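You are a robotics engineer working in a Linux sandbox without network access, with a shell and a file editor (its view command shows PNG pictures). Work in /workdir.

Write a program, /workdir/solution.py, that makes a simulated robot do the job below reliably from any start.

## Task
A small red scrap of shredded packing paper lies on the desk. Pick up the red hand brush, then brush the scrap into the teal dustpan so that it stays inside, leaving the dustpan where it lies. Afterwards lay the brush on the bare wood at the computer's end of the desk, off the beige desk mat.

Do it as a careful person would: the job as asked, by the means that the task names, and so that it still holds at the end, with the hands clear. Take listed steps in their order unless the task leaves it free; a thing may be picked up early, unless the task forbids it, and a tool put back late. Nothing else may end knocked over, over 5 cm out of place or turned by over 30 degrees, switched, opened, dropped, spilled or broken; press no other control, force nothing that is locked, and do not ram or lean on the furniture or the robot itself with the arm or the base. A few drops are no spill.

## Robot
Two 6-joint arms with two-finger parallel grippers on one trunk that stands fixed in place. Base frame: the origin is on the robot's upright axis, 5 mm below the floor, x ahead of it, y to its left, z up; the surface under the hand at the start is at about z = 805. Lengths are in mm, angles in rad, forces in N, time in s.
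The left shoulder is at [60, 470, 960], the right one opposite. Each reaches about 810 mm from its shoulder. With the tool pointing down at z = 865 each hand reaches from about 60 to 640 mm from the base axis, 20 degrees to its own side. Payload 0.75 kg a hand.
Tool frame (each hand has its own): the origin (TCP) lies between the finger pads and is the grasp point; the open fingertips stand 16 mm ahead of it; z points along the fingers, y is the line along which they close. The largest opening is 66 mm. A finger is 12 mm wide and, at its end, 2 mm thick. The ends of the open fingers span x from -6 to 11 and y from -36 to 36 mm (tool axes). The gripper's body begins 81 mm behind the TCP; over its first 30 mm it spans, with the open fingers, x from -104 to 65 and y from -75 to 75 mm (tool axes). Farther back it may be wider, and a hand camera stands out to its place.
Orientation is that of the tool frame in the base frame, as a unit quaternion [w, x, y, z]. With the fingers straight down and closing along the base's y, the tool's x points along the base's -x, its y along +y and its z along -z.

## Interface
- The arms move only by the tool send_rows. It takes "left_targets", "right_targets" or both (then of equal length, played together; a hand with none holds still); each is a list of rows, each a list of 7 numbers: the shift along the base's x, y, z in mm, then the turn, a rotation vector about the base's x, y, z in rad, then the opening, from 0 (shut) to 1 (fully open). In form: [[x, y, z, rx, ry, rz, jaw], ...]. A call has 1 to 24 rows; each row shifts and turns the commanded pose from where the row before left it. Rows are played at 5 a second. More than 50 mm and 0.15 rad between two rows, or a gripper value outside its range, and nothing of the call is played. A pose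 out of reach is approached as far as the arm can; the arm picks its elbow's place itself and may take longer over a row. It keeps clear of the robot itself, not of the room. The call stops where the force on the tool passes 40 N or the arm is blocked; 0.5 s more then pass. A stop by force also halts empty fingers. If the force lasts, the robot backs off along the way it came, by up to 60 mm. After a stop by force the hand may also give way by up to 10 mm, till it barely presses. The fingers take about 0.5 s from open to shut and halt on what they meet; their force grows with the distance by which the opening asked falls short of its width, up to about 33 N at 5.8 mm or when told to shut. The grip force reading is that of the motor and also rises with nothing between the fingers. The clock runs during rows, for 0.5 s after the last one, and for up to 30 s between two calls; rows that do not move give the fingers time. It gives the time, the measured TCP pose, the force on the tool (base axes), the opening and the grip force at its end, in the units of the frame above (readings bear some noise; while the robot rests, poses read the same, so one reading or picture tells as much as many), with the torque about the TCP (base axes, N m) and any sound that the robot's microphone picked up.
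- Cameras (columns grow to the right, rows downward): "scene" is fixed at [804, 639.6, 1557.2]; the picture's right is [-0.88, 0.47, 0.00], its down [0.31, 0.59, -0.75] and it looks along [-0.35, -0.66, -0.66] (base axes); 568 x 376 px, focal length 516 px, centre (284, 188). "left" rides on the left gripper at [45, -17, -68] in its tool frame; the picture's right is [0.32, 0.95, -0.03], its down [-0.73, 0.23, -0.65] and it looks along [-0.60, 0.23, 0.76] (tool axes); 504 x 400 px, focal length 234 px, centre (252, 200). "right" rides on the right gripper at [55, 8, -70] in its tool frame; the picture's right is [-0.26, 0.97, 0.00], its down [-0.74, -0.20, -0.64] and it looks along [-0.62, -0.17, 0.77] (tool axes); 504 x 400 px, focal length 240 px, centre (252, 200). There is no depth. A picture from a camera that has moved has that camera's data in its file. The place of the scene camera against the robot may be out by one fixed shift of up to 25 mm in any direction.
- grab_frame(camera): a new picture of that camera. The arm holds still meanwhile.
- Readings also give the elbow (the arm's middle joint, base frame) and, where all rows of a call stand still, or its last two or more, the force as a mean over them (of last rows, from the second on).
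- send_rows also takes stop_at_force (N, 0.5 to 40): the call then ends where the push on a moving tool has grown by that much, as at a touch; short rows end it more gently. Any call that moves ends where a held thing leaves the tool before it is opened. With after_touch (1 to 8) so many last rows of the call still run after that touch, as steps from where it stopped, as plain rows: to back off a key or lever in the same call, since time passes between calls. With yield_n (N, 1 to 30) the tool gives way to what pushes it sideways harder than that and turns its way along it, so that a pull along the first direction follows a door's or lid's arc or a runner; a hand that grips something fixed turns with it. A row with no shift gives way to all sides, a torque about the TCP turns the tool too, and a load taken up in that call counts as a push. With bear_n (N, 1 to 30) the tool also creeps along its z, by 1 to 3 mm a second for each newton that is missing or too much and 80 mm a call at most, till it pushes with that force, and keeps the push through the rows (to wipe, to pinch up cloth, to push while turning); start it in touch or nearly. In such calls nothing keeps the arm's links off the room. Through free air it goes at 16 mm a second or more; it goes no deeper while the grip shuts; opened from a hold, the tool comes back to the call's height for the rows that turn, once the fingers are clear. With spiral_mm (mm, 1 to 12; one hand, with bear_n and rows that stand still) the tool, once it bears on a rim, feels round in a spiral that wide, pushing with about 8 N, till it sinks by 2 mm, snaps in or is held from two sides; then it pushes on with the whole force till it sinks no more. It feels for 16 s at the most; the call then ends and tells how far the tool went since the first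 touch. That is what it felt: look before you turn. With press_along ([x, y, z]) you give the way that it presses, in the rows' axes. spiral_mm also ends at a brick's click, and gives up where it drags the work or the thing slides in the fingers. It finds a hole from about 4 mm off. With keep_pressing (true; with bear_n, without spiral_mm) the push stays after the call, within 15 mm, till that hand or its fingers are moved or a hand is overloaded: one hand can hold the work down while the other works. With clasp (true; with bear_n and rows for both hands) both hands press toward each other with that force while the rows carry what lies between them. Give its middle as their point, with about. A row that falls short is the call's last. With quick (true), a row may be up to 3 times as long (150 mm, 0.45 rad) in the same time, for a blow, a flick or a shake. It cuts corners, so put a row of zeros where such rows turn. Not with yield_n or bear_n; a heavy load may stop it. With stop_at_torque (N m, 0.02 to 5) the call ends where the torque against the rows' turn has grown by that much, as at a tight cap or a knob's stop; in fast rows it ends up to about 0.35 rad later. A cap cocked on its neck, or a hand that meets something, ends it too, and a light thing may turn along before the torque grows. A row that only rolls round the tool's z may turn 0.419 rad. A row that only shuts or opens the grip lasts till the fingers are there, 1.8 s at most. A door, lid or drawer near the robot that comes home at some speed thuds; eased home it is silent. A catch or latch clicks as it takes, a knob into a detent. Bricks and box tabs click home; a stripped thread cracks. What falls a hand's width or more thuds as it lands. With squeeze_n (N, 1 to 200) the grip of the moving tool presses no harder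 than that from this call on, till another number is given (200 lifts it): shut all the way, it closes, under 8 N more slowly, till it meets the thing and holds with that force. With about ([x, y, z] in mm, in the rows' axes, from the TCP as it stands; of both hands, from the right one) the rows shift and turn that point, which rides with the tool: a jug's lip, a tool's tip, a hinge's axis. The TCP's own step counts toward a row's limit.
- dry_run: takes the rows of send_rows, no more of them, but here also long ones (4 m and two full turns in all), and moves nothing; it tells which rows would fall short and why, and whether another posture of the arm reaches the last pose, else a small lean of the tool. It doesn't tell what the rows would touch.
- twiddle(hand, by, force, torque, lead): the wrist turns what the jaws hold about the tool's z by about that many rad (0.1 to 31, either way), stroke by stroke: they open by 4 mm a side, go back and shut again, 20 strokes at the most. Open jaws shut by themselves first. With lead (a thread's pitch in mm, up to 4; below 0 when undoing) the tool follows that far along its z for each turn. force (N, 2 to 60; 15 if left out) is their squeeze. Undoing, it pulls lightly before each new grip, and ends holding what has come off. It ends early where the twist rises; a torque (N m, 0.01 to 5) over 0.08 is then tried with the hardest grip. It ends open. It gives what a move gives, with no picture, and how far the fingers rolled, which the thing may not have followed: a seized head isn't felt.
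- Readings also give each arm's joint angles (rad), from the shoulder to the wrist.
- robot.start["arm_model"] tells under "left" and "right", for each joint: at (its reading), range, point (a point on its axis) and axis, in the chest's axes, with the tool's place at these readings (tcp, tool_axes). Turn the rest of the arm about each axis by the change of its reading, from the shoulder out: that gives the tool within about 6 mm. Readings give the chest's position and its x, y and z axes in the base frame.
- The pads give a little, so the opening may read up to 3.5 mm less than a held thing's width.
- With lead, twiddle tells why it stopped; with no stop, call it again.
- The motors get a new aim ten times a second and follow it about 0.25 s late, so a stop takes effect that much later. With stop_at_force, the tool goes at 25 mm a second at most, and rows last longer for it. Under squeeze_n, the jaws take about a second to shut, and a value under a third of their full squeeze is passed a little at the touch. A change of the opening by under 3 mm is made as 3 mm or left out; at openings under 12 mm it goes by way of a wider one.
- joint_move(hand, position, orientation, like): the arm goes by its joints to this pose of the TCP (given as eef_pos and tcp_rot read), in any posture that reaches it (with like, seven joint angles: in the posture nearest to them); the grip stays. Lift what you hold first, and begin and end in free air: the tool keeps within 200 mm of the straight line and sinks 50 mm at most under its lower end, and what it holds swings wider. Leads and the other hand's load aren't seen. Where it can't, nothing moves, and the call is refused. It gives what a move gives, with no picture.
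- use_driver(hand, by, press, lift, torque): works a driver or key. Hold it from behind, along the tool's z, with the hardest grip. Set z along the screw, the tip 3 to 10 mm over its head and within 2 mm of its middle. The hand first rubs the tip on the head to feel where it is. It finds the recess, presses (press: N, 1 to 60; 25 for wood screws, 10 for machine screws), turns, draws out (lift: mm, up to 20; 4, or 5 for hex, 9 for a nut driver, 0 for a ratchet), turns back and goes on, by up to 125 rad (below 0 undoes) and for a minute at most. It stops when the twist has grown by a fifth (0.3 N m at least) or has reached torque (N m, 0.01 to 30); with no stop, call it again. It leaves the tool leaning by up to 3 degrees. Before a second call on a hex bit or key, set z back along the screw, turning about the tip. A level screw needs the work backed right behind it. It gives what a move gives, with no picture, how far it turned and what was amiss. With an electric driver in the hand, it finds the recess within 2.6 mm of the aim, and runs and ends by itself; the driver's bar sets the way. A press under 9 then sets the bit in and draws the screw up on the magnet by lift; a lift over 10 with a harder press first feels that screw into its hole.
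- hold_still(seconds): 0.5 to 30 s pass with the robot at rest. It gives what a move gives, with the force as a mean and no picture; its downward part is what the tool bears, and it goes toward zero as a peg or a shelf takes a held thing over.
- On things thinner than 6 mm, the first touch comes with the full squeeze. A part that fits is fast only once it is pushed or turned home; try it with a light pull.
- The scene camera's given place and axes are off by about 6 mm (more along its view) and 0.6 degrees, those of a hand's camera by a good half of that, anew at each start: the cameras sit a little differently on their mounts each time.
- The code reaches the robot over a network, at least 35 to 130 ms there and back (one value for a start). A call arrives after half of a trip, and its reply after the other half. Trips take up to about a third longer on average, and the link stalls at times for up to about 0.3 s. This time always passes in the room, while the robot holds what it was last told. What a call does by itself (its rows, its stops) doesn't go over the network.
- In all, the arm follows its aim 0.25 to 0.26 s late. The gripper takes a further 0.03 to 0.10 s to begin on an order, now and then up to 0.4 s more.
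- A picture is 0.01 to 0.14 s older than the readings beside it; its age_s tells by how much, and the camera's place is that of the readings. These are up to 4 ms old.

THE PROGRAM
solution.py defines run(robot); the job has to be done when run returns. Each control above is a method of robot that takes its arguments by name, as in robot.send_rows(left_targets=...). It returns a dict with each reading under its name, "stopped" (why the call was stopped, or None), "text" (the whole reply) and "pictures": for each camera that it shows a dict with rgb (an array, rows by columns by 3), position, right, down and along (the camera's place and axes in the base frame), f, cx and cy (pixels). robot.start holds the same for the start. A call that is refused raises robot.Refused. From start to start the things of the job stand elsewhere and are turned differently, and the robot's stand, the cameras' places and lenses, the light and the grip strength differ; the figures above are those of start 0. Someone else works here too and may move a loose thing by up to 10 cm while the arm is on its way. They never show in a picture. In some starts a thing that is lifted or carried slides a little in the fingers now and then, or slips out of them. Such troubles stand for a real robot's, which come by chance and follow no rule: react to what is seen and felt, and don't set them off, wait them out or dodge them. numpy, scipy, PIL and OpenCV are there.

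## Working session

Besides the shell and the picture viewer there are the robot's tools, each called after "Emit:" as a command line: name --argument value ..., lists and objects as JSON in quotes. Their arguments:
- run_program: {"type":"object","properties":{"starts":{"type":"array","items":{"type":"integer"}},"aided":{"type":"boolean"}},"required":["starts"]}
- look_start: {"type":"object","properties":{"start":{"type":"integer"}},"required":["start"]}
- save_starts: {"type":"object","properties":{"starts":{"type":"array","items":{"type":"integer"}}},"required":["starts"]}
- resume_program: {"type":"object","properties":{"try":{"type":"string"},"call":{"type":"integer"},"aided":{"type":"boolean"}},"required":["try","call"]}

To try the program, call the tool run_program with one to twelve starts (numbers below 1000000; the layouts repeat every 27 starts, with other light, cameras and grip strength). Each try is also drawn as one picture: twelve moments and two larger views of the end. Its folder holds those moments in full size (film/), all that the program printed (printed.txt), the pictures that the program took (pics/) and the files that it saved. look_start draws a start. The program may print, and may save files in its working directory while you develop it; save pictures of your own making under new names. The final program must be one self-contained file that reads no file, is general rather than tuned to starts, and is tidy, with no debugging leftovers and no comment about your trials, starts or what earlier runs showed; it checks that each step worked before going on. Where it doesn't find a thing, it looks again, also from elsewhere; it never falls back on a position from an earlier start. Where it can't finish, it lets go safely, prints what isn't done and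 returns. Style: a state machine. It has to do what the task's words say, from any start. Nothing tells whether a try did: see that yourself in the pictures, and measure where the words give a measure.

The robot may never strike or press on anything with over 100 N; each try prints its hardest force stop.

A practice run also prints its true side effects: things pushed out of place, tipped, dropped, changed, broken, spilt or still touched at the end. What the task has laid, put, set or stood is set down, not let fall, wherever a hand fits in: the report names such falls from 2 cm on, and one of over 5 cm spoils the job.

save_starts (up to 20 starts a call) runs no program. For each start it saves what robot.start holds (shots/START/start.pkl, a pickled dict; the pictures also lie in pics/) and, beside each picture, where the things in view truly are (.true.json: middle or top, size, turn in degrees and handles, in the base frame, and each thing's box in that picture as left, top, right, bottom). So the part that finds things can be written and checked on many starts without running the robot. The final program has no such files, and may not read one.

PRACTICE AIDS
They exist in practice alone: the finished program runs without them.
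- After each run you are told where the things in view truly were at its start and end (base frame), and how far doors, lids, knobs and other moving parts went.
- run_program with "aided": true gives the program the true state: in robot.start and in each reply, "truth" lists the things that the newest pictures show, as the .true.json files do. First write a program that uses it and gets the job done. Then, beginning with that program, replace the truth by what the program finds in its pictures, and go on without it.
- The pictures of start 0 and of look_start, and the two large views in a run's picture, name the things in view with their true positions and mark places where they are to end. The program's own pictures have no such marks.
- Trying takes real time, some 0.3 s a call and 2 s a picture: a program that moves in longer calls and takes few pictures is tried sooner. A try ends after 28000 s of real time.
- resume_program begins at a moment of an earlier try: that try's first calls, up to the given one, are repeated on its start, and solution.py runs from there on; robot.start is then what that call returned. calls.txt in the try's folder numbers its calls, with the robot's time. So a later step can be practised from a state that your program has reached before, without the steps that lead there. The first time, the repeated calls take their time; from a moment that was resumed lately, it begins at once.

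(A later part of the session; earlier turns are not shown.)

Emit:
run_program --starts '[353,354,364,367,370,374,375,376]' --aided true

```text
start 353: the program ran to its end; ended at 408 s after 169 calls; force stops 0; side effects: none; picture: runs/054_start353/film.png
truly, at the start (base frame, mm): hand brush middle [471.0, 200.0, 837.0], turned -90.0 degrees; paper shred middle [333.0, -1.0, 796.0], turned 36.0 degrees; dustpan top [574.0, -95.0, 800.0], turned -1.0 degrees; standing desk right end top [559.0, -61.0, 795.0], turned -90.0 degrees; desk down button middle [291.0, -133.0, 732.0], slid to -0.0 (shut 0.0, open 2.0); desk up button middle [292.0, -104.0, 732.0], slid to -0.0 (shut 0.0, open 2.0); desk sitting height button middle [291.0, -162.0, 732.0], slid to -0.0 (shut 0.0, open 2.0); desk standing height button middle [291.0, -191.0, 732.0], slid to -0.0 (shut 0.0, open 2.0); mouse middle [623.0, 320.0, 818.0], turned -102.0 degrees; dustpan middle [536.0, -94.0, 827.0], turned -1.0 degrees; mouse scroll wheel middle [651.0, 307.0, 825.0], turned to -0.0 degrees (shut 0.0, open 360.0); computer glass door middle [552.0, -450.0, 920.0], turned to 0.0 degrees (shut 0.0, open 100.0)
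truly, at the end (base frame, mm): hand brush middle [556.0, 81.0, 834.0], turned -2.0 degrees; paper shred middle [521.0, -183.0, 800.0], turned 25.0 degrees; dustpan top [573.0, -93.0, 800.0], turned 0.0 degrees; standing desk right end top [559.0, -61.0, 795.0], turned -90.0 degrees; dustpan middle [535.0, -93.0, 827.0], turned 0.0 degrees; computer glass door middle [552.0, -450.0, 920.0], turned to 0.0 degrees (shut 0.0, open 100.0); mouse middle [623.0, 320.0, 818.0], turned -102.0 degrees; mouse scroll wheel middle [651.0, 307.0, 825.0], turned to -0.0 degrees (shut 0.0, open 360.0); keycap box middle [902.0, -47.0, 849.0], turned -91.0 degrees; computer middle [781.0, -473.0, 905.0], turned -90.0 degrees; mini radio tuning dial middle [860.0, 133.0, 1006.0], turned to 0.0 degrees (shut 0.0, open 270.0); mini radio power button middle [868.0, 122.0, 972.0], slid to -0.0 (shut 0.0, open 2.0); monitor power button middle [849.0, 237.0, 1006.0], slid to -0.0 (shut 0.0, open 2.0); desk keyboard second control key middle [614.0, 467.0, 824.0], slid to -0.0 (shut 0.0, open 4.0)
truly, parts that move: desk down button slides from 0 (shut) to 2 (open) mm: -0 at the start, -0 to -0 on the way, -0 at the end; desk up button slides from 0 (shut) to 2 (open) mm: -0 at the start, -0 to -0 on the way, -0 at the end; desk sitting height button slides from 0 (shut) to 2 (open) mm: -0 at the start, -0 to -0 on the way, -0 at the end; desk standing height button slides from 0 (shut) to 2 (open) mm: -0 at the start, -0 to -0 on the way, -0 at the end; mouse scroll wheel turns from 0 (shut) to 360 (open) degrees: -0 at the start, -0 to -0 on the way, -0 at the end; computer glass door turns from 0 (shut) to 100 (open) degrees: 0 at the start, 0 to 0 on the way, 0 at the end; monitor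 power button slides from 0 (shut) to 2 (open) mm: -0 at the start, -0 to -0 on the way, -0 at the end; desk keyboard backspace key slides from 0 (shut) to 4 (open) mm: -0 at the start, -0 to -0 on the way, -0 at the end
strokes 8 troubles 0 t 407.8 wall 1543 cpu 168
   -> S[185 94]  TRUE S[186 90 a25 t0] dpan[-1 1 1] berr[1 0 z0 y1.0]

start 354: the program ran to its end; ended at 613 s after 278 calls; force stops 1, the hardest at 40 N; side effects: desk cap box was pushed out of place; hand brush is still touched; picture: runs/054_start354/film.png
truly, at the start (base frame, mm): hand brush middle [458.0, 174.0, 845.0], turned -91.0 degrees; paper shred middle [339.0, -84.0, 804.0], turned -8.0 degrees; dustpan top [609.0, -170.0, 808.0], turned -5.0 degrees; standing desk right end top [543.0, -88.0, 803.0], turned -91.0 degrees; dustpan middle [571.0, -167.0, 835.0], turned -5.0 degrees; computer glass door middle [531.0, -477.0, 928.0], turned to 0.0 degrees (shut 0.0, open 100.0)
truly, at the end (base frame, mm): hand brush middle [628.0, 12.0, 878.0], turned -22.0 degrees; dustpan top [609.0, -170.0, 808.0], turned -4.0 degrees; standing desk right end top [543.0, -88.0, 803.0], turned -91.0 degrees; dustpan middle [571.0, -167.0, 835.0], turned -4.0 degrees; mouse middle [612.0, 292.0, 826.0], turned -103.0 degrees; mini radio power button middle [854.0, 91.0, 980.0], slid to -0.0 (shut 0.0, open 2.0); monitor power button middle [837.0, 206.0, 1015.0], slid to -0.0 (shut 0.0, open 2.0); computer glass door middle [531.0, -477.0, 928.0], turned to 0.0 degrees (shut 0.0, open 100.0); spare keyboard middle [830.0, 256.0, 893.0], turned -91.0 degrees; mini radio middle [887.0, 125.0, 999.0], turned -91.0 degrees; keycap box middle [922.0, -157.0, 857.0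], turned -66.0 degrees
truly, parts that move: computer glass door turns from 0 (shut) to 100 (open) degrees: 0 at the start, 0 to 0 on the way, 0 at the end; desk keyboard backspace key slides from 0 (shut) to 4 (open) mm: -0 at the start, -0 to -0 on the way, -0 at the end; mini radio tuning dial turns from 0 (shut) to 270 (open) degrees: 0 at the start, 0 to 0 on the way, 0 at the end; desk keyboard second control key slides from 0 (shut) to 4 (open) mm: -0 at the start, -0 to -0 on the way, -0 at the end; desk keyboard menu key slides from 0 (shut) to 4 (open) mm: -0 at the start, -0 to -0 on the way, -0 at the end; desk keyboard second shift key slides from 0 (shut) to 4 (open) mm: -0 at the start, -0 to -0 on the way, -0 at the end; desk keyboard function key slides from 0 (shut) to 4 (open) mm: -0 at the start, -0 to -0 on the way, -0 at the end; desk keyboard slash key slides from 0 (shut) to 4 (open) mm: -0 at the start, -0 to -0 on the way, -0 at the end
Trouble in approach: stopped in row 16 (left hand): the force on the tool passed its limit at 40 N (the readings are from after the stop); the commanded pose is now the measured one
strokes 13 troubles 1 t 613.4 wall 2400 cpu 142
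on.py", line 1258, in watch
    self.move("right", [pose])
    ~~~~~~~~~^^^^^^^^^^^^^^^^^
  File "solution.py"

start 364: the program ran to its end; ended at 279 s after 122 calls; force stops 0; side effects: none; picture: runs/054_start364/film.png
truly, at the start (base frame, mm): hand brush middle [449.0, 126.0, 832.0], turned -95.0 degrees; paper shred middle [325.0, -43.0, 792.0], turned -66.0 degrees; dustpan top [543.0, -228.0, 795.0], turned -10.0 degrees; standing desk right end top [517.0, -142.0, 790.0], turned -95.0 degrees; dustpan middle [506.0, -221.0, 822.0], turned -10.0 degrees; computer glass door middle [481.0, -529.0, 916.0], turned to 0.0 degrees (shut 0.0, open 100.0); mouse middle [610.0, 233.0, 813.0], turned -107.0 degrees
truly, at the end (base frame, mm): hand brush middle [511.0, -10.0, 829.0], turned -5.0 degrees; paper shred middle [569.0, -215.0, 796.0], turned -122.0 degrees; dustpan top [533.0, -206.0, 796.0], turned -12.0 degrees; standing desk right end top [517.0, -142.0, 791.0], turned -95.0 degrees; dustpan middle [496.0, -198.0, 822.0], turned -12.0 degrees; mini radio tuning dial middle [833.0, 29.0, 1002.0], turned to 0.0 degrees (shut 0.0, open 270.0); keycap box middle [851.0, -153.0, 845.0], turned -94.0 degrees; mouse middle [610.0, 233.0, 814.0], turned -107.0 degrees; mini radio middle [874.0, 49.0, 987.0], turned -95.0 degrees; toadstool figure middle [869.0, 50.0, 1090.0], turned -75.0 degrees; monitor power button middle [829.0, 133.0, 1002.0], slid to -0.0 (shut 0.0, open 2.0); computer glass door middle [481.0, -529.0, 916.0], turned to 0.0 degrees (shut 0.0, open 100.0); spare keyboard middle [825.0, 184.0, 880.0], turned -95.0 degrees
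truly, parts that move: computer glass door turns from 0 (shut) to 100 (open) degrees: 0 at the start, 0 to 0 on the way, 0 at the end; desk keyboard second control key slides from 0 (shut) to 4 (open) mm: -0 at the start, -0 to -0 on the way, -0 at the end; desk keyboard menu key slides from 0 (shut) to 4 (open) mm: -0 at the start, -0 to -0 on the way, -0 at the end; desk keyboard second shift key slides from 0 (shut) to 4 (open) mm: -0 at the start, -0 to -0 on the way, -0 at the end; desk keyboard enter key slides from 0 (shut) to 4 (open) mm: -0 at the start, -0 to -0 on the way, -0 at the end; desk keyboard function key slides from 0 (shut) to 4 (open) mm: -0 at the start, -0 to -0 on the way, -0 at the end; desk keyboard backslash key slides from 0 (shut) to 4 (open) mm: -0 at the start, -0 to -0 on the way, -0 at the end; desk keyboard backspace key slides from 0 (shut) to 4 (open) mm: -0 at the start, -0 to -0 on the way, -0 at the end
strokes 7 troubles 0 t 278.4 wall 1071 cpu 76
   -> S[96 0]  TRUE S[97 1 a70 t0] dpan[-10 23 -2] berr[0 0 z1 y0.7] gap 84/82

start 367: the program ran to its end; ended at 225 s after 108 calls; force stops 0; side effects: none; picture: runs/054_start367/film.png
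truly, at the start (base frame, mm): hand brush middle [416.0, 133.0, 847.0], turned -93.0 degrees; paper shred middle [329.0, 21.0, 807.0], turned 57.0 degrees; dustpan top [541.0, -218.0, 811.0], turned 0.0 degrees; standing desk right end top [493.0, -132.0, 806.0], turned -93.0 degrees; dustpan middle [503.0, -218.0, 837.0], turned 0.0 degrees; desk sitting height button middle [221.0, -221.0, 743.0], slid to -0.0 (shut 0.0, open 2.0); desk standing height button middle [220.0, -250.0, 743.0], slid to -0.0 (shut 0.0, open 2.0); computer glass door middle [469.0, -520.0, 931.0], turned to 0.0 degrees (shut 0.0, open 100.0); mouse middle [573.0, 246.0, 829.0], turned -105.0 degrees
truly, at the end (base frame, mm): hand brush middle [476.0, -13.0, 845.0], turned -3.0 degrees; paper shred middle [547.0, -274.0, 811.0], turned 177.0 degrees; dustpan top [541.0, -218.0, 811.0], turned 0.0 degrees; standing desk right end top [493.0, -132.0, 806.0], turned -93.0 degrees; dustpan middle [503.0, -218.0, 838.0], turned 0.0 degrees; mini radio tuning dial middle [802.0, 49.0, 1017.0], turned to 0.0 degrees (shut 0.0, open 270.0); mini radio power button middle [810.0, 38.0, 983.0], slid to -0.0 (shut 0.0, open 2.0); keycap box middle [830.0, -138.0, 860.0], turned -85.0 degrees; mouse middle [573.0, 246.0, 829.0], turned -105.0 degrees; computer glass door middle [469.0, -520.0, 931.0], turned to 0.0 degrees (shut 0.0, open 100.0); mini radio middle [843.0, 71.0, 1002.0], turned -93.0 degrees; toadstool figure middle [838.0, 71.0, 1105.0], turned -73.0 degrees; monitor power button middle [796.0, 154.0, 1017.0], slid to -0.0 (shut 0.0, open 2.0)
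truly, parts that move: desk sitting height button slides from 0 (shut) to 2 (open) mm: -0 at the start, -0 to -0 on the way, -0 at the end; desk standing height button slides from 0 (shut) to 2 (open) mm: -0 at the start, -0 to -0 on the way, -0 at the end; computer glass door turns from 0 (shut) to 100 (open) degrees: 0 at the start, 0 to 0 on the way, 0 at the end; desk keyboard backspace key slides from 0 (shut) to 4 (open) mm: -0 at the start, -0 to -0 on the way, -0 at the end; desk keyboard second alt key slides from 0 (shut) to 4 (open) mm: -0 at the start, -0 to -0 on the way, -0 at the end; mini radio tuning dial turns from 0 (shut) to 270 (open) degrees: 0 at the start, 0 to 0 on the way, 0 at the end; mini radio power button slides from 0 (shut) to 2 (open) mm: -0 at the start, -0 to -0 on the way, -0 at the end; desk keyboard second control key slides from 0 (shut) to 4 (open) mm: -0 at the start, -0 to -0 on the way, -0 at the end
strokes 6 troubles 0 t 225.2 wall 834 cpu 73
   -> S[127 52]  TRUE S[128 56 a177 t180] dpan[0 0 0] berr[-3 0 z-1 y0.4] gap 69/68

start 370: the program ran to its end; ended at 522 s after 274 calls; force stops 0; side effects: none; picture: runs/054_start370/film.png
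truly, at the start (base frame, mm): hand brush middle [418.0, 144.0, 839.0], turned -95.0 degrees; dustpan top [494.0, -204.0, 802.0], turned -2.0 degrees; standing desk right end top [485.0, -124.0, 797.0], turned -95.0 degrees; computer glass door middle [447.0, -511.0, 922.0], turned to 0.0 degrees (shut 0.0, open 100.0); dustpan middle [456.0, -203.0, 829.0], turned -2.0 degrees; mouse middle [580.0, 251.0, 820.0], turned -107.0 degrees
truly, at the end (base frame, mm): hand brush middle [486.0, 29.0, 815.0], turned 4.0 degrees; paper shred middle [478.0, -245.0, 802.0], turned 11.0 degrees; dustpan top [480.0, -207.0, 802.0], turned -3.0 degrees; standing desk right end top [485.0, -124.0, 797.0], turned -95.0 degrees; computer glass door middle [447.0, -511.0, 922.0], turned to 0.0 degrees (shut 0.0, open 100.0); mouse middle [580.0, 251.0, 820.0], turned -107.0 degrees; dustpan middle [442.0, -205.0, 829.0], turned -3.0 degrees; desk keyboard second control key middle [583.0, 398.0, 827.0], slid to -0.0 (shut 0.0, open 4.0); desk keyboard menu key middle [584.0, 422.0, 827.0], slid to -0.0 (shut 0.0, open 4.0); desk keyboard second shift key middle [603.0, 411.0, 826.0], slid to -0.0 (shut 0.0, open 4.0); monitor power button middle [798.0, 150.0, 1009.0], slid to -0.0 (shut 0.0, open 2.0)
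truly, parts that move: computer glass door turns from 0 (shut) to 100 (open) degrees: 0 at the start, 0 to 0 on the way, 0 at the end; desk keyboard second control key slides from 0 (shut) to 4 (open) mm: -0 at the start, -0 to -0 on the way, -0 at the end; desk keyboard menu key slides from 0 (shut) to 4 (open) mm: -0 at the start, -0 to -0 on the way, -0 at the end; desk keyboard second shift key slides from 0 (shut) to 4 (open) mm: -0 at the start, -0 to -0 on the way, -0 at the end; desk keyboard enter key slides from 0 (shut) to 4 (open) mm: -0 at the start, -0 to -0 on the way, -0 at the end; desk keyboard backslash key slides from 0 (shut) to 4 (open) mm: -0 at the start, -0 to -0 on the way, -0 at the end; desk keyboard function key slides from 0 (shut) to 4 (open) mm: -0 at the start, -0 to -0 on the way, -0 at the end; mini radio tuning dial turns from 0 (shut) to 270 (open) degrees: 0 at the start, 0 to 0 on the way, 0 at the end
Trouble in inspect: the brush does not stand where it was laid
Trouble in recover: the brush is not in sight
Trouble in recover: the brush is not in sight
Trouble in recover: the brush is not in sight
Trouble in recover: the brush is not in sight
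Trouble in recover: the brush is not in sight
Trouble in recover: the brush is not in sight
Trouble in recover: the brush is not in sight
Not done: the brush has not been seen to lie on the bare wood.
strokes 10 troubles 8 t 521.6 wall 1801 cpu 180
LET_GO @273 t520

start 374: the program ran to its end; ended at 478 s after 207 calls; force stops 0; side effects: dustpan was pushed out of place; picture: runs/054_start374/film.png
truly, at the start (base frame, mm): hand brush middle [442.0, 166.0, 840.0], turned -93.0 degrees; paper shred middle [322.0, 22.0, 799.0], turned 75.0 degrees; dustpan top [546.0, -173.0, 803.0], turned -21.0 degrees; dustpan middle [511.0, -159.0, 830.0], turned -21.0 degrees; desk standing height button middle [247.0, -217.0, 735.0], slid to -0.0 (shut 0.0, open 2.0); computer glass door middle [497.0, -487.0, 923.0], turned to 0.0 degrees (shut 0.0, open 100.0); mouse middle [599.0, 280.0, 821.0], turned -105.0 degrees
truly, at the end (base frame, mm): hand brush middle [508.0, 44.0, 837.0], turned 0.0 degrees; paper shred middle [644.0, -187.0, 803.0], turned 44.0 degrees; dustpan top [605.0, -165.0, 803.0], turned -22.0 degrees; standing desk right end top [520.0, -98.0, 798.0], turned -93.0 degrees; dustpan middle [570.0, -151.0, 830.0], turned -22.0 degrees; mini radio tuning dial middle [829.0, 83.0, 1009.0], turned to 0.0 degrees (shut 0.0, open 270.0); mini radio power button middle [836.0, 72.0, 975.0], slid to -0.0 (shut 0.0, open 2.0); keycap box middle [869.0, -125.0, 852.0], turned -87.0 degrees; mouse middle [599.0, 280.0, 821.0], turned -105.0 degrees; mini radio middle [870.0, 105.0, 994.0], turned -93.0 degrees; monitor power button middle [822.0, 188.0, 1009.0], slid to -0.0 (shut 0.0, open 2.0); toadstool figure middle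 [865.0, 105.0, 1097.0], turned -73.0 degrees; spare keyboard middle [816.0, 238.0, 888.0], turned -93.0 degrees; computer glass door middle [497.0, -487.0, 923.0], turned to 0.0 degrees (shut 0.0, open 100.0)
truly, parts that move: desk standing height button slides from 0 (shut) to 2 (open) mm: -0 at the start, -0 to -0 on the way, -0 at the end; computer glass door turns from 0 (shut) to 100 (open) degrees: 0 at the start, 0 to 0 on the way, 0 at the end; desk keyboard second control key slides from 0 (shut) to 4 (open) mm: -0 at the start, -0 to -0 on the way, -0 at the end; desk keyboard second shift key slides from 0 (shut) to 4 (open) mm: -0 at the start, -0 to -0 on the way, -0 at the end; desk keyboard enter key slides from 0 (shut) to 4 (open) mm: -0 at the start, -0 to -0 on the way, -0 at the end; desk keyboard backslash key slides from 0 (shut) to 4 (open) mm: -0 at the start, -0 to -0 on the way, -0 at the end; desk keyboard backspace key slides from 0 (shut) to 4 (open) mm: -0 at the start, -0 to -0 on the way, -0 at the end; mini radio tuning dial turns from 0 (shut) to 270 (open) degrees: 0 at the start, 0 to 0 on the way, 0 at the end
Trouble in lay_down: the dustpan has moved
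strokes 8 troubles 1 t 478.0 wall 1862 cpu 161
   -> S[89 6]  TRUE S[89 6 a66 t180] dpan[59 8 -1] berr[-1 -1 z0 y-0.4] gap 19/17

start 375: the program ran to its end; ended at 223 s after 113 calls; force stops 0; side effects: none; picture: runs/054_start375/film.png
truly, at the start (base frame, mm): hand brush middle [450.0, 259.0, 838.0], turned -88.0 degrees; paper shred middle [407.0, 94.0, 797.0], turned -122.0 degrees; dustpan top [575.0, -52.0, 801.0], turned -2.0 degrees; standing desk right end top [550.0, 2.0, 796.0], turned -88.0 degrees; desk down button middle [287.0, -83.0, 733.0], slid to -0.0 (shut 0.0, open 2.0); desk sitting height button middle [288.0, -112.0, 733.0], slid to -0.0 (shut 0.0, open 2.0); desk up button middle [285.0, -54.0, 733.0], slid to -0.0 (shut 0.0, open 2.0); desk standing height button middle [289.0, -141.0, 733.0], slid to -0.0 (shut 0.0, open 2.0); dustpan middle [537.0, -51.0, 827.0], turned -2.0 degrees; computer glass door middle [562.0, -387.0, 921.0], turned to 0.0 degrees (shut 0.0, open 100.0)
truly, at the end (base frame, mm): hand brush middle [518.0, 138.0, 835.0], turned 2.0 degrees; paper shred middle [623.0, -45.0, 802.0], turned -160.0 degrees; dustpan top [575.0, -52.0, 801.0], turned -2.0 degrees; standing desk right end top [550.0, 2.0, 796.0], turned -88.0 degrees; dustpan middle [537.0, -51.0, 828.0], turned -2.0 degrees; mouse middle [597.0, 385.0, 819.0], turned -100.0 degrees; computer glass door middle [562.0, -387.0, 921.0], turned to 0.0 degrees (shut 0.0, open 100.0); mini radio tuning dial middle [842.0, 210.0, 1007.0], turned to 0.0 degrees (shut 0.0, open 270.0); keycap box middle [877.0, 20.0, 850.0], turned -75.0 degrees; mini radio power button middle [851.0, 199.0, 973.0], slid to -0.0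 (shut 0.0, open 2.0)
truly, parts that move: desk down button slides from 0 (shut) to 2 (open) mm: -0 at the start, -0 to -0 on the way, -0 at the end; desk sitting height button slides from 0 (shut) to 2 (open) mm: -0 at the start, -0 to -0 on the way, -0 at the end; desk up button slides from 0 (shut) to 2 (open) mm: -0 at the start, -0 to -0 on the way, -0 at the end; desk standing height button slides from 0 (shut) to 2 (open) mm: -0 at the start, -0 to -0 on the way, -0 at the end; computer glass door turns from 0 (shut) to 100 (open) degrees: 0 at the start, 0 to 0 on the way, 0 at the end; desk keyboard second control key slides from 0 (shut) to 4 (open) mm: -0 at the start, -0 to -0 on the way, -0 at the end; desk keyboard menu key slides from 0 (shut) to 4 (open) mm: -0 at the start, -0 to -0 on the way, -0 at the end; desk keyboard second shift key slides from 0 (shut) to 4 (open) mm: -0 at the start, -0 to -0 on the way, -0 at the end
strokes 5 troubles 0 t 223.1 wall 801 cpu 61
   -> S[84 -9]  TRUE S[86 -9 a22 t180] dpan[0 0 0] berr[1 2 z1 y0.7] gap 72/68

start 376: the program ran to its end; ended at 155 s after 73 calls; force stops 0; side effects: none; picture: runs/054_start376/film.png
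truly, at the start (base frame, mm): hand brush middle [417.0, 163.0, 847.0], turned -90.0 degrees; paper shred middle [323.0, -169.0, 807.0], turned -1.0 degrees; dustpan top [587.0, -173.0, 810.0], turned 0.0 degrees; standing desk right end top [506.0, -98.0, 805.0], turned -90.0 degrees; desk sitting height button middle [238.0, -199.0, 742.0], slid to -0.0 (shut 0.0, open 2.0); desk standing height button middle [238.0, -228.0, 742.0], slid to -0.0 (shut 0.0, open 2.0); mouse middle [570.0, 283.0, 828.0], turned -102.0 degrees; dustpan middle [549.0, -173.0, 837.0], turned 0.0 degrees; computer glass door middle [498.0, -487.0, 930.0], turned to 0.0 degrees (shut 0.0, open 100.0); desk keyboard menu key middle [560.0, 454.0, 835.0], slid to -0.0 (shut 0.0, open 4.0)
truly, at the end (base frame, mm): 
truly, parts that move: desk sitting height button slides from 0 (shut) to 2 (open) mm: -0 at the start, -0 to -0 on the way, -0 at the end; desk standing height button slides from 0 (shut) to 2 (open) mm: -0 at the start, -0 to -0 on the way, -0 at the end; computer glass door turns from 0 (shut) to 100 (open) degrees: 0 at the start, 0 to 0 on the way, 0 at the end; desk keyboard menu key slides from 0 (shut) to 4 (open) mm: -0 at the start, -0 to -0 on the way, -0 at the end; desk keyboard function key slides from 0 (shut) to 4 (open) mm: -0 at the start, -0 to -0 on the way, -0 at the end; mini radio tuning dial turns from 0 (shut) to 270 (open) degrees: 0 at the start, 0 to 0 on the way, 0 at the end; desk keyboard slash key slides from 0 (shut) to 4 (open) mm: -0 at the start, -0 to -0 on the way, -0 at the end; mini radio power button slides from 0 (shut) to 2 (open) mm: -0 at the start, -0 to -0 on the way, -0 at the end
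The scrap lies where the brush cannot safely get at it.
Not done: the scrap is not in the dustpan.
strokes 3 troubles 0 t 155.3 wall 524 cpu 47
   -> S[-25 -159]  TRUE S[398 -3 a0 t0] dpan[0 -3 -1] berr[109 -45 z-24 y1.3] gap 48/43
```

```bash
cd /workdir && ls && wc -l src/*.py && ls runs 2>/dev/null | tail -20
```

```text
dev
pics
runs
shots
solution.py
src
src_052
start0
   89 src/00_head.py
  105 src/10_arm.py
  161 src/20_view.py
  315 src/30_world.py
  420 src/40_plan.py
  462 src/50_job.py
 1552 total
052_start295
052_start316
053_start325
053_start329
053_start330
053_start331
053_start332
053_start333
053_start334
053_start336
053_start337
053_start346
054_start353
054_start354
054_start364
054_start367
054_start370
054_start374
054_start375
054_start376
```

```bash
cd /workdir && cat src/00_head.py src/10_arm.py
```

```text
"""Brush a scrap of paper into a dustpan, then lay the brush on the bare wood.

The left hand works the brush and the right hand carries the camera that watches it.
Held by the end of its handle, the brush hinges between the finger pads, so its front
bristles stay on the desk under their own weight. Every picture of the dustpan and the
brush also refines the calibration of the arms and cameras. Lengths are in mm; angles
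are in rad, except for those of the brush and of the plans, which are in degrees.
"""
import heapq
import itertools
from dataclasses import dataclass

import cv2
import numpy as np
from scipy import ndimage
from scipy.spatial.transform import Rotation


class Trouble(Exception):
    """A step did not work."""


# ---------------------------------------------------------------- geometry

DOWN = np.diag([-1.0, 1.0, -1.0])


def frame(rotation, position):
    out = np.tile(np.eye(4), (*np.shape(rotation)[:-2], 1, 1))
    out[..., :3, :3], out[..., :3, 3] = rotation, position
    return out


def nudge(step):
    """The frame of a shift and a rotation vector."""
    return frame(cv2.Rodrigues(np.array(step[3:], float))[0], step[:3])


def turn_of(rotation):
    return Rotation.from_matrix(rotation).as_rotvec()


def difference(goal, start):
    """The shift and turn, in base axes, that lead from one frame to another."""
    return np.r_[goal[:3, 3] - start[:3, 3], turn_of(goal[:3, :3] @ start[:3, :3].T)]


def advance(start, step):
    return frame(nudge(step)[:3, :3] @ start[:3, :3], start[:3, 3] + step[:3])


def raised(pose, height):
    return frame(pose[:3, :3], pose[:3, 3] + [0, 0, height])


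def apply(pose, points):
    return np.asarray(points) @ np.swapaxes(pose[..., :3, :3], -1, -2) + (pose[:3, 3] if pose.ndim == 2 else pose[:, None, :3, 3])


def spin(degrees, axis, toward):
    """Rotations that turn one axis toward another."""
    out = np.tile(np.eye(3), (*np.shape(degrees), 1, 1))
    cosine, sine = np.cos(np.radians(degrees)), np.sin(np.radians(degrees))
    out[..., axis, axis] = out[..., toward, toward] = cosine
    out[..., toward, axis], out[..., axis, toward] = sine, -sine
    return out


def attitude(heading, pitch=0.0, lean=0.0):
    """Rotations by a heading, then a lean about that heading, then a nose-down pitch."""
    return spin(heading, 0, 1) @ spin(lean, 1, 2) @ spin(pitch, 2, 0)


def direction(degrees):
    return np.stack([np.cos(np.radians(degrees)), np.sin(np.radians(degrees))], -1)


def bearing(vector):
    return np.degrees(np.arctan2(vector[1], vector[0]))


def wrap(degrees):
    return (degrees + 180) % 360 - 180


def length(vectors):
    return np.linalg.norm(vectors, axis=-1)


# ---------------------------------------------------------------- arms

class Arm:
    """One arm's kinematics and its motion, with an allowance for the joints' friction."""

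    JOINTS = [0, 1, 3, 4, 5, 6]
    PLAY = np.array([0.003, 0.021, 0.009, 0.006, 0.007, 0.003])
    WRIST = 200.0   # from the TCP
    SPAN = 606      # from shoulder to wrist, with a straight elbow
    REACH = 578     # a straighter arm reads its friction as a collision

    def __init__(self, robot, hand):
        self.robot, self.hand = robot, hand
        model = robot.start["arm_model"][hand]
        chest = np.array(robot.start["chest position"])
        self.zero = np.array(model["at"])[self.JOINTS]
        self.limits = np.array(model["range"])[self.JOINTS]
        self.points = np.array(model["point"])[self.JOINTS] + chest
        axes = np.array(model["axis"])[self.JOINTS]
        self.axes = axes / length(axes)[:, None]
        tool_axes = Rotation.from_matrix(np.array(model["tool_axes"]).T).as_matrix()
        self.tool = frame(tool_axes, model["tcp"] + chest)
        self.shoulder = self.points[1]
        self.bias = np.zeros(6)
        self.trend = np.zeros(6)
        self.jaw = 1.0
        self.read(robot.start)
        self.command = self.home = self.measured
        self.aim = self.joints

    def read(self, reply):
        w, x, y, z = reply[self.hand + "_tcp_rot"]
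        rotation = Rotation.from_quat([x, y, z, w]).as_matrix()
        self.measured = frame(rotation, reply[self.hand + "_eef_pos"])
        angles = np.array(reply[self.hand + "_joint angles"])[self.JOINTS]
        self.joints = self.inverse(self.measured, angles)[0]
        self.width = reply[self.hand + "_grip_width"]

    def links(self, joints):
        poses = [np.eye(4)]
        for axis, point, angle in zip(self.axes, self.points, joints - self.zero):
            rotation = cv2.Rodrigues(axis * angle)[0]
            poses.append(poses[-1] @ frame(rotation, point - rotation @ point))
        return poses

    def forward(self, joints):
        return self.links(joints)[-1] @ self.tool

    def inverse(self, goal, joints):
        """The joint angles near the given ones that reach a pose, and the remaining error."""
        weight = np.repeat([1.0, self.WRIST], 3)
        for _ in range(60):
            links = self.links(joints)
            pose = links[-1] @ self.tool
            error = difference(goal, pose) * weight
            if length(error) < 0.01:
                break
            axes = np.array([link[:3, :3] @ axis for link, axis in zip(links, self.axes)])
            points = np.array([apply(link, point) for link, point in zip(links, self.points)])
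            slope = np.hstack([np.cross(axes, pose[:3, 3] - points), axes]) * weight
            step = np.linalg.solve(slope @ slope.T + 4 * np.eye(6), slope @ error)
            joints = np.clip(joints + step / max(1, np.abs(step).max() / 0.3), *self.limits.T)
        return joints, length(error)

    def rooms(self, tcp, along):
        """How far tools with these places and z axes are from a stretched arm, a folded arm and a straight wrist."""
        wrist = tcp - self.WRIST * along - self.shoulder
        stretch, level = length(wrist), length(wrist[..., :2])
        forearm = np.arctan2(wrist[..., 2], level) - np.arccos(np.minimum(stretch / self.SPAN, 1))
        straight = (wrist[..., :2] * along[..., :2]).sum(-1) / level * np.cos(forearm) + along[..., 2] * np.sin(forearm)
        return self.REACH - stretch, (level - 170) / 2, np.degrees(np.arccos(np.clip(straight, -1, 1))) - 14

    def within_reach(self, pose):
        """A pose, drawn toward the shoulder if it would overstretch the arm."""
        wrist = apply(pose, [0, 0, -self.WRIST]) - self.shoulder
        return frame(pose[:3, :3], pose[:3, 3] + wrist * min((self.REACH + 7) / length(wrist) - 1, 0))

    def send(self, rows, quick=False):
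        for first in range(0, len(rows), 24):
            batch = [[*map(float, row), self.jaw] for row in rows[first:first + 24]]
            reply = self.robot.send_rows(**{self.hand + "_targets": batch}, quick=quick)
            self.read(reply)
            trouble = reply["stopped"] or next((key for key in reply if "out of reach" in key), None)
            if trouble:
                self.command, self.aim = self.measured, self.joints
                raise Trouble(trouble)

    def follow(self, path, quick=False):
        """Run through joint angles, and learn from where the joints come to rest."""
        rows = []
        for joints in path:
            self.trend = np.clip(self.trend + (joints - self.aim) / 0.001, -1, 1)
            command = self.forward(joints + self.bias + self.PLAY * self.trend)
            step = difference(command, self.command)
            parts = int(max(length(step[:3]) / 49, length(step[3:]) / 0.149) / (3 if quick else 1)) + 1
            rows += [step / parts] * parts
            self.command, self.aim = command, joints
        self.send(rows, quick)
        self.bias -= 0.5 * np.clip(self.joints - self.aim, -0.04, 0.04)

    def set_jaw(self, opening):
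        self.jaw = float(opening)
        self.send(np.zeros((3, 6)))
```

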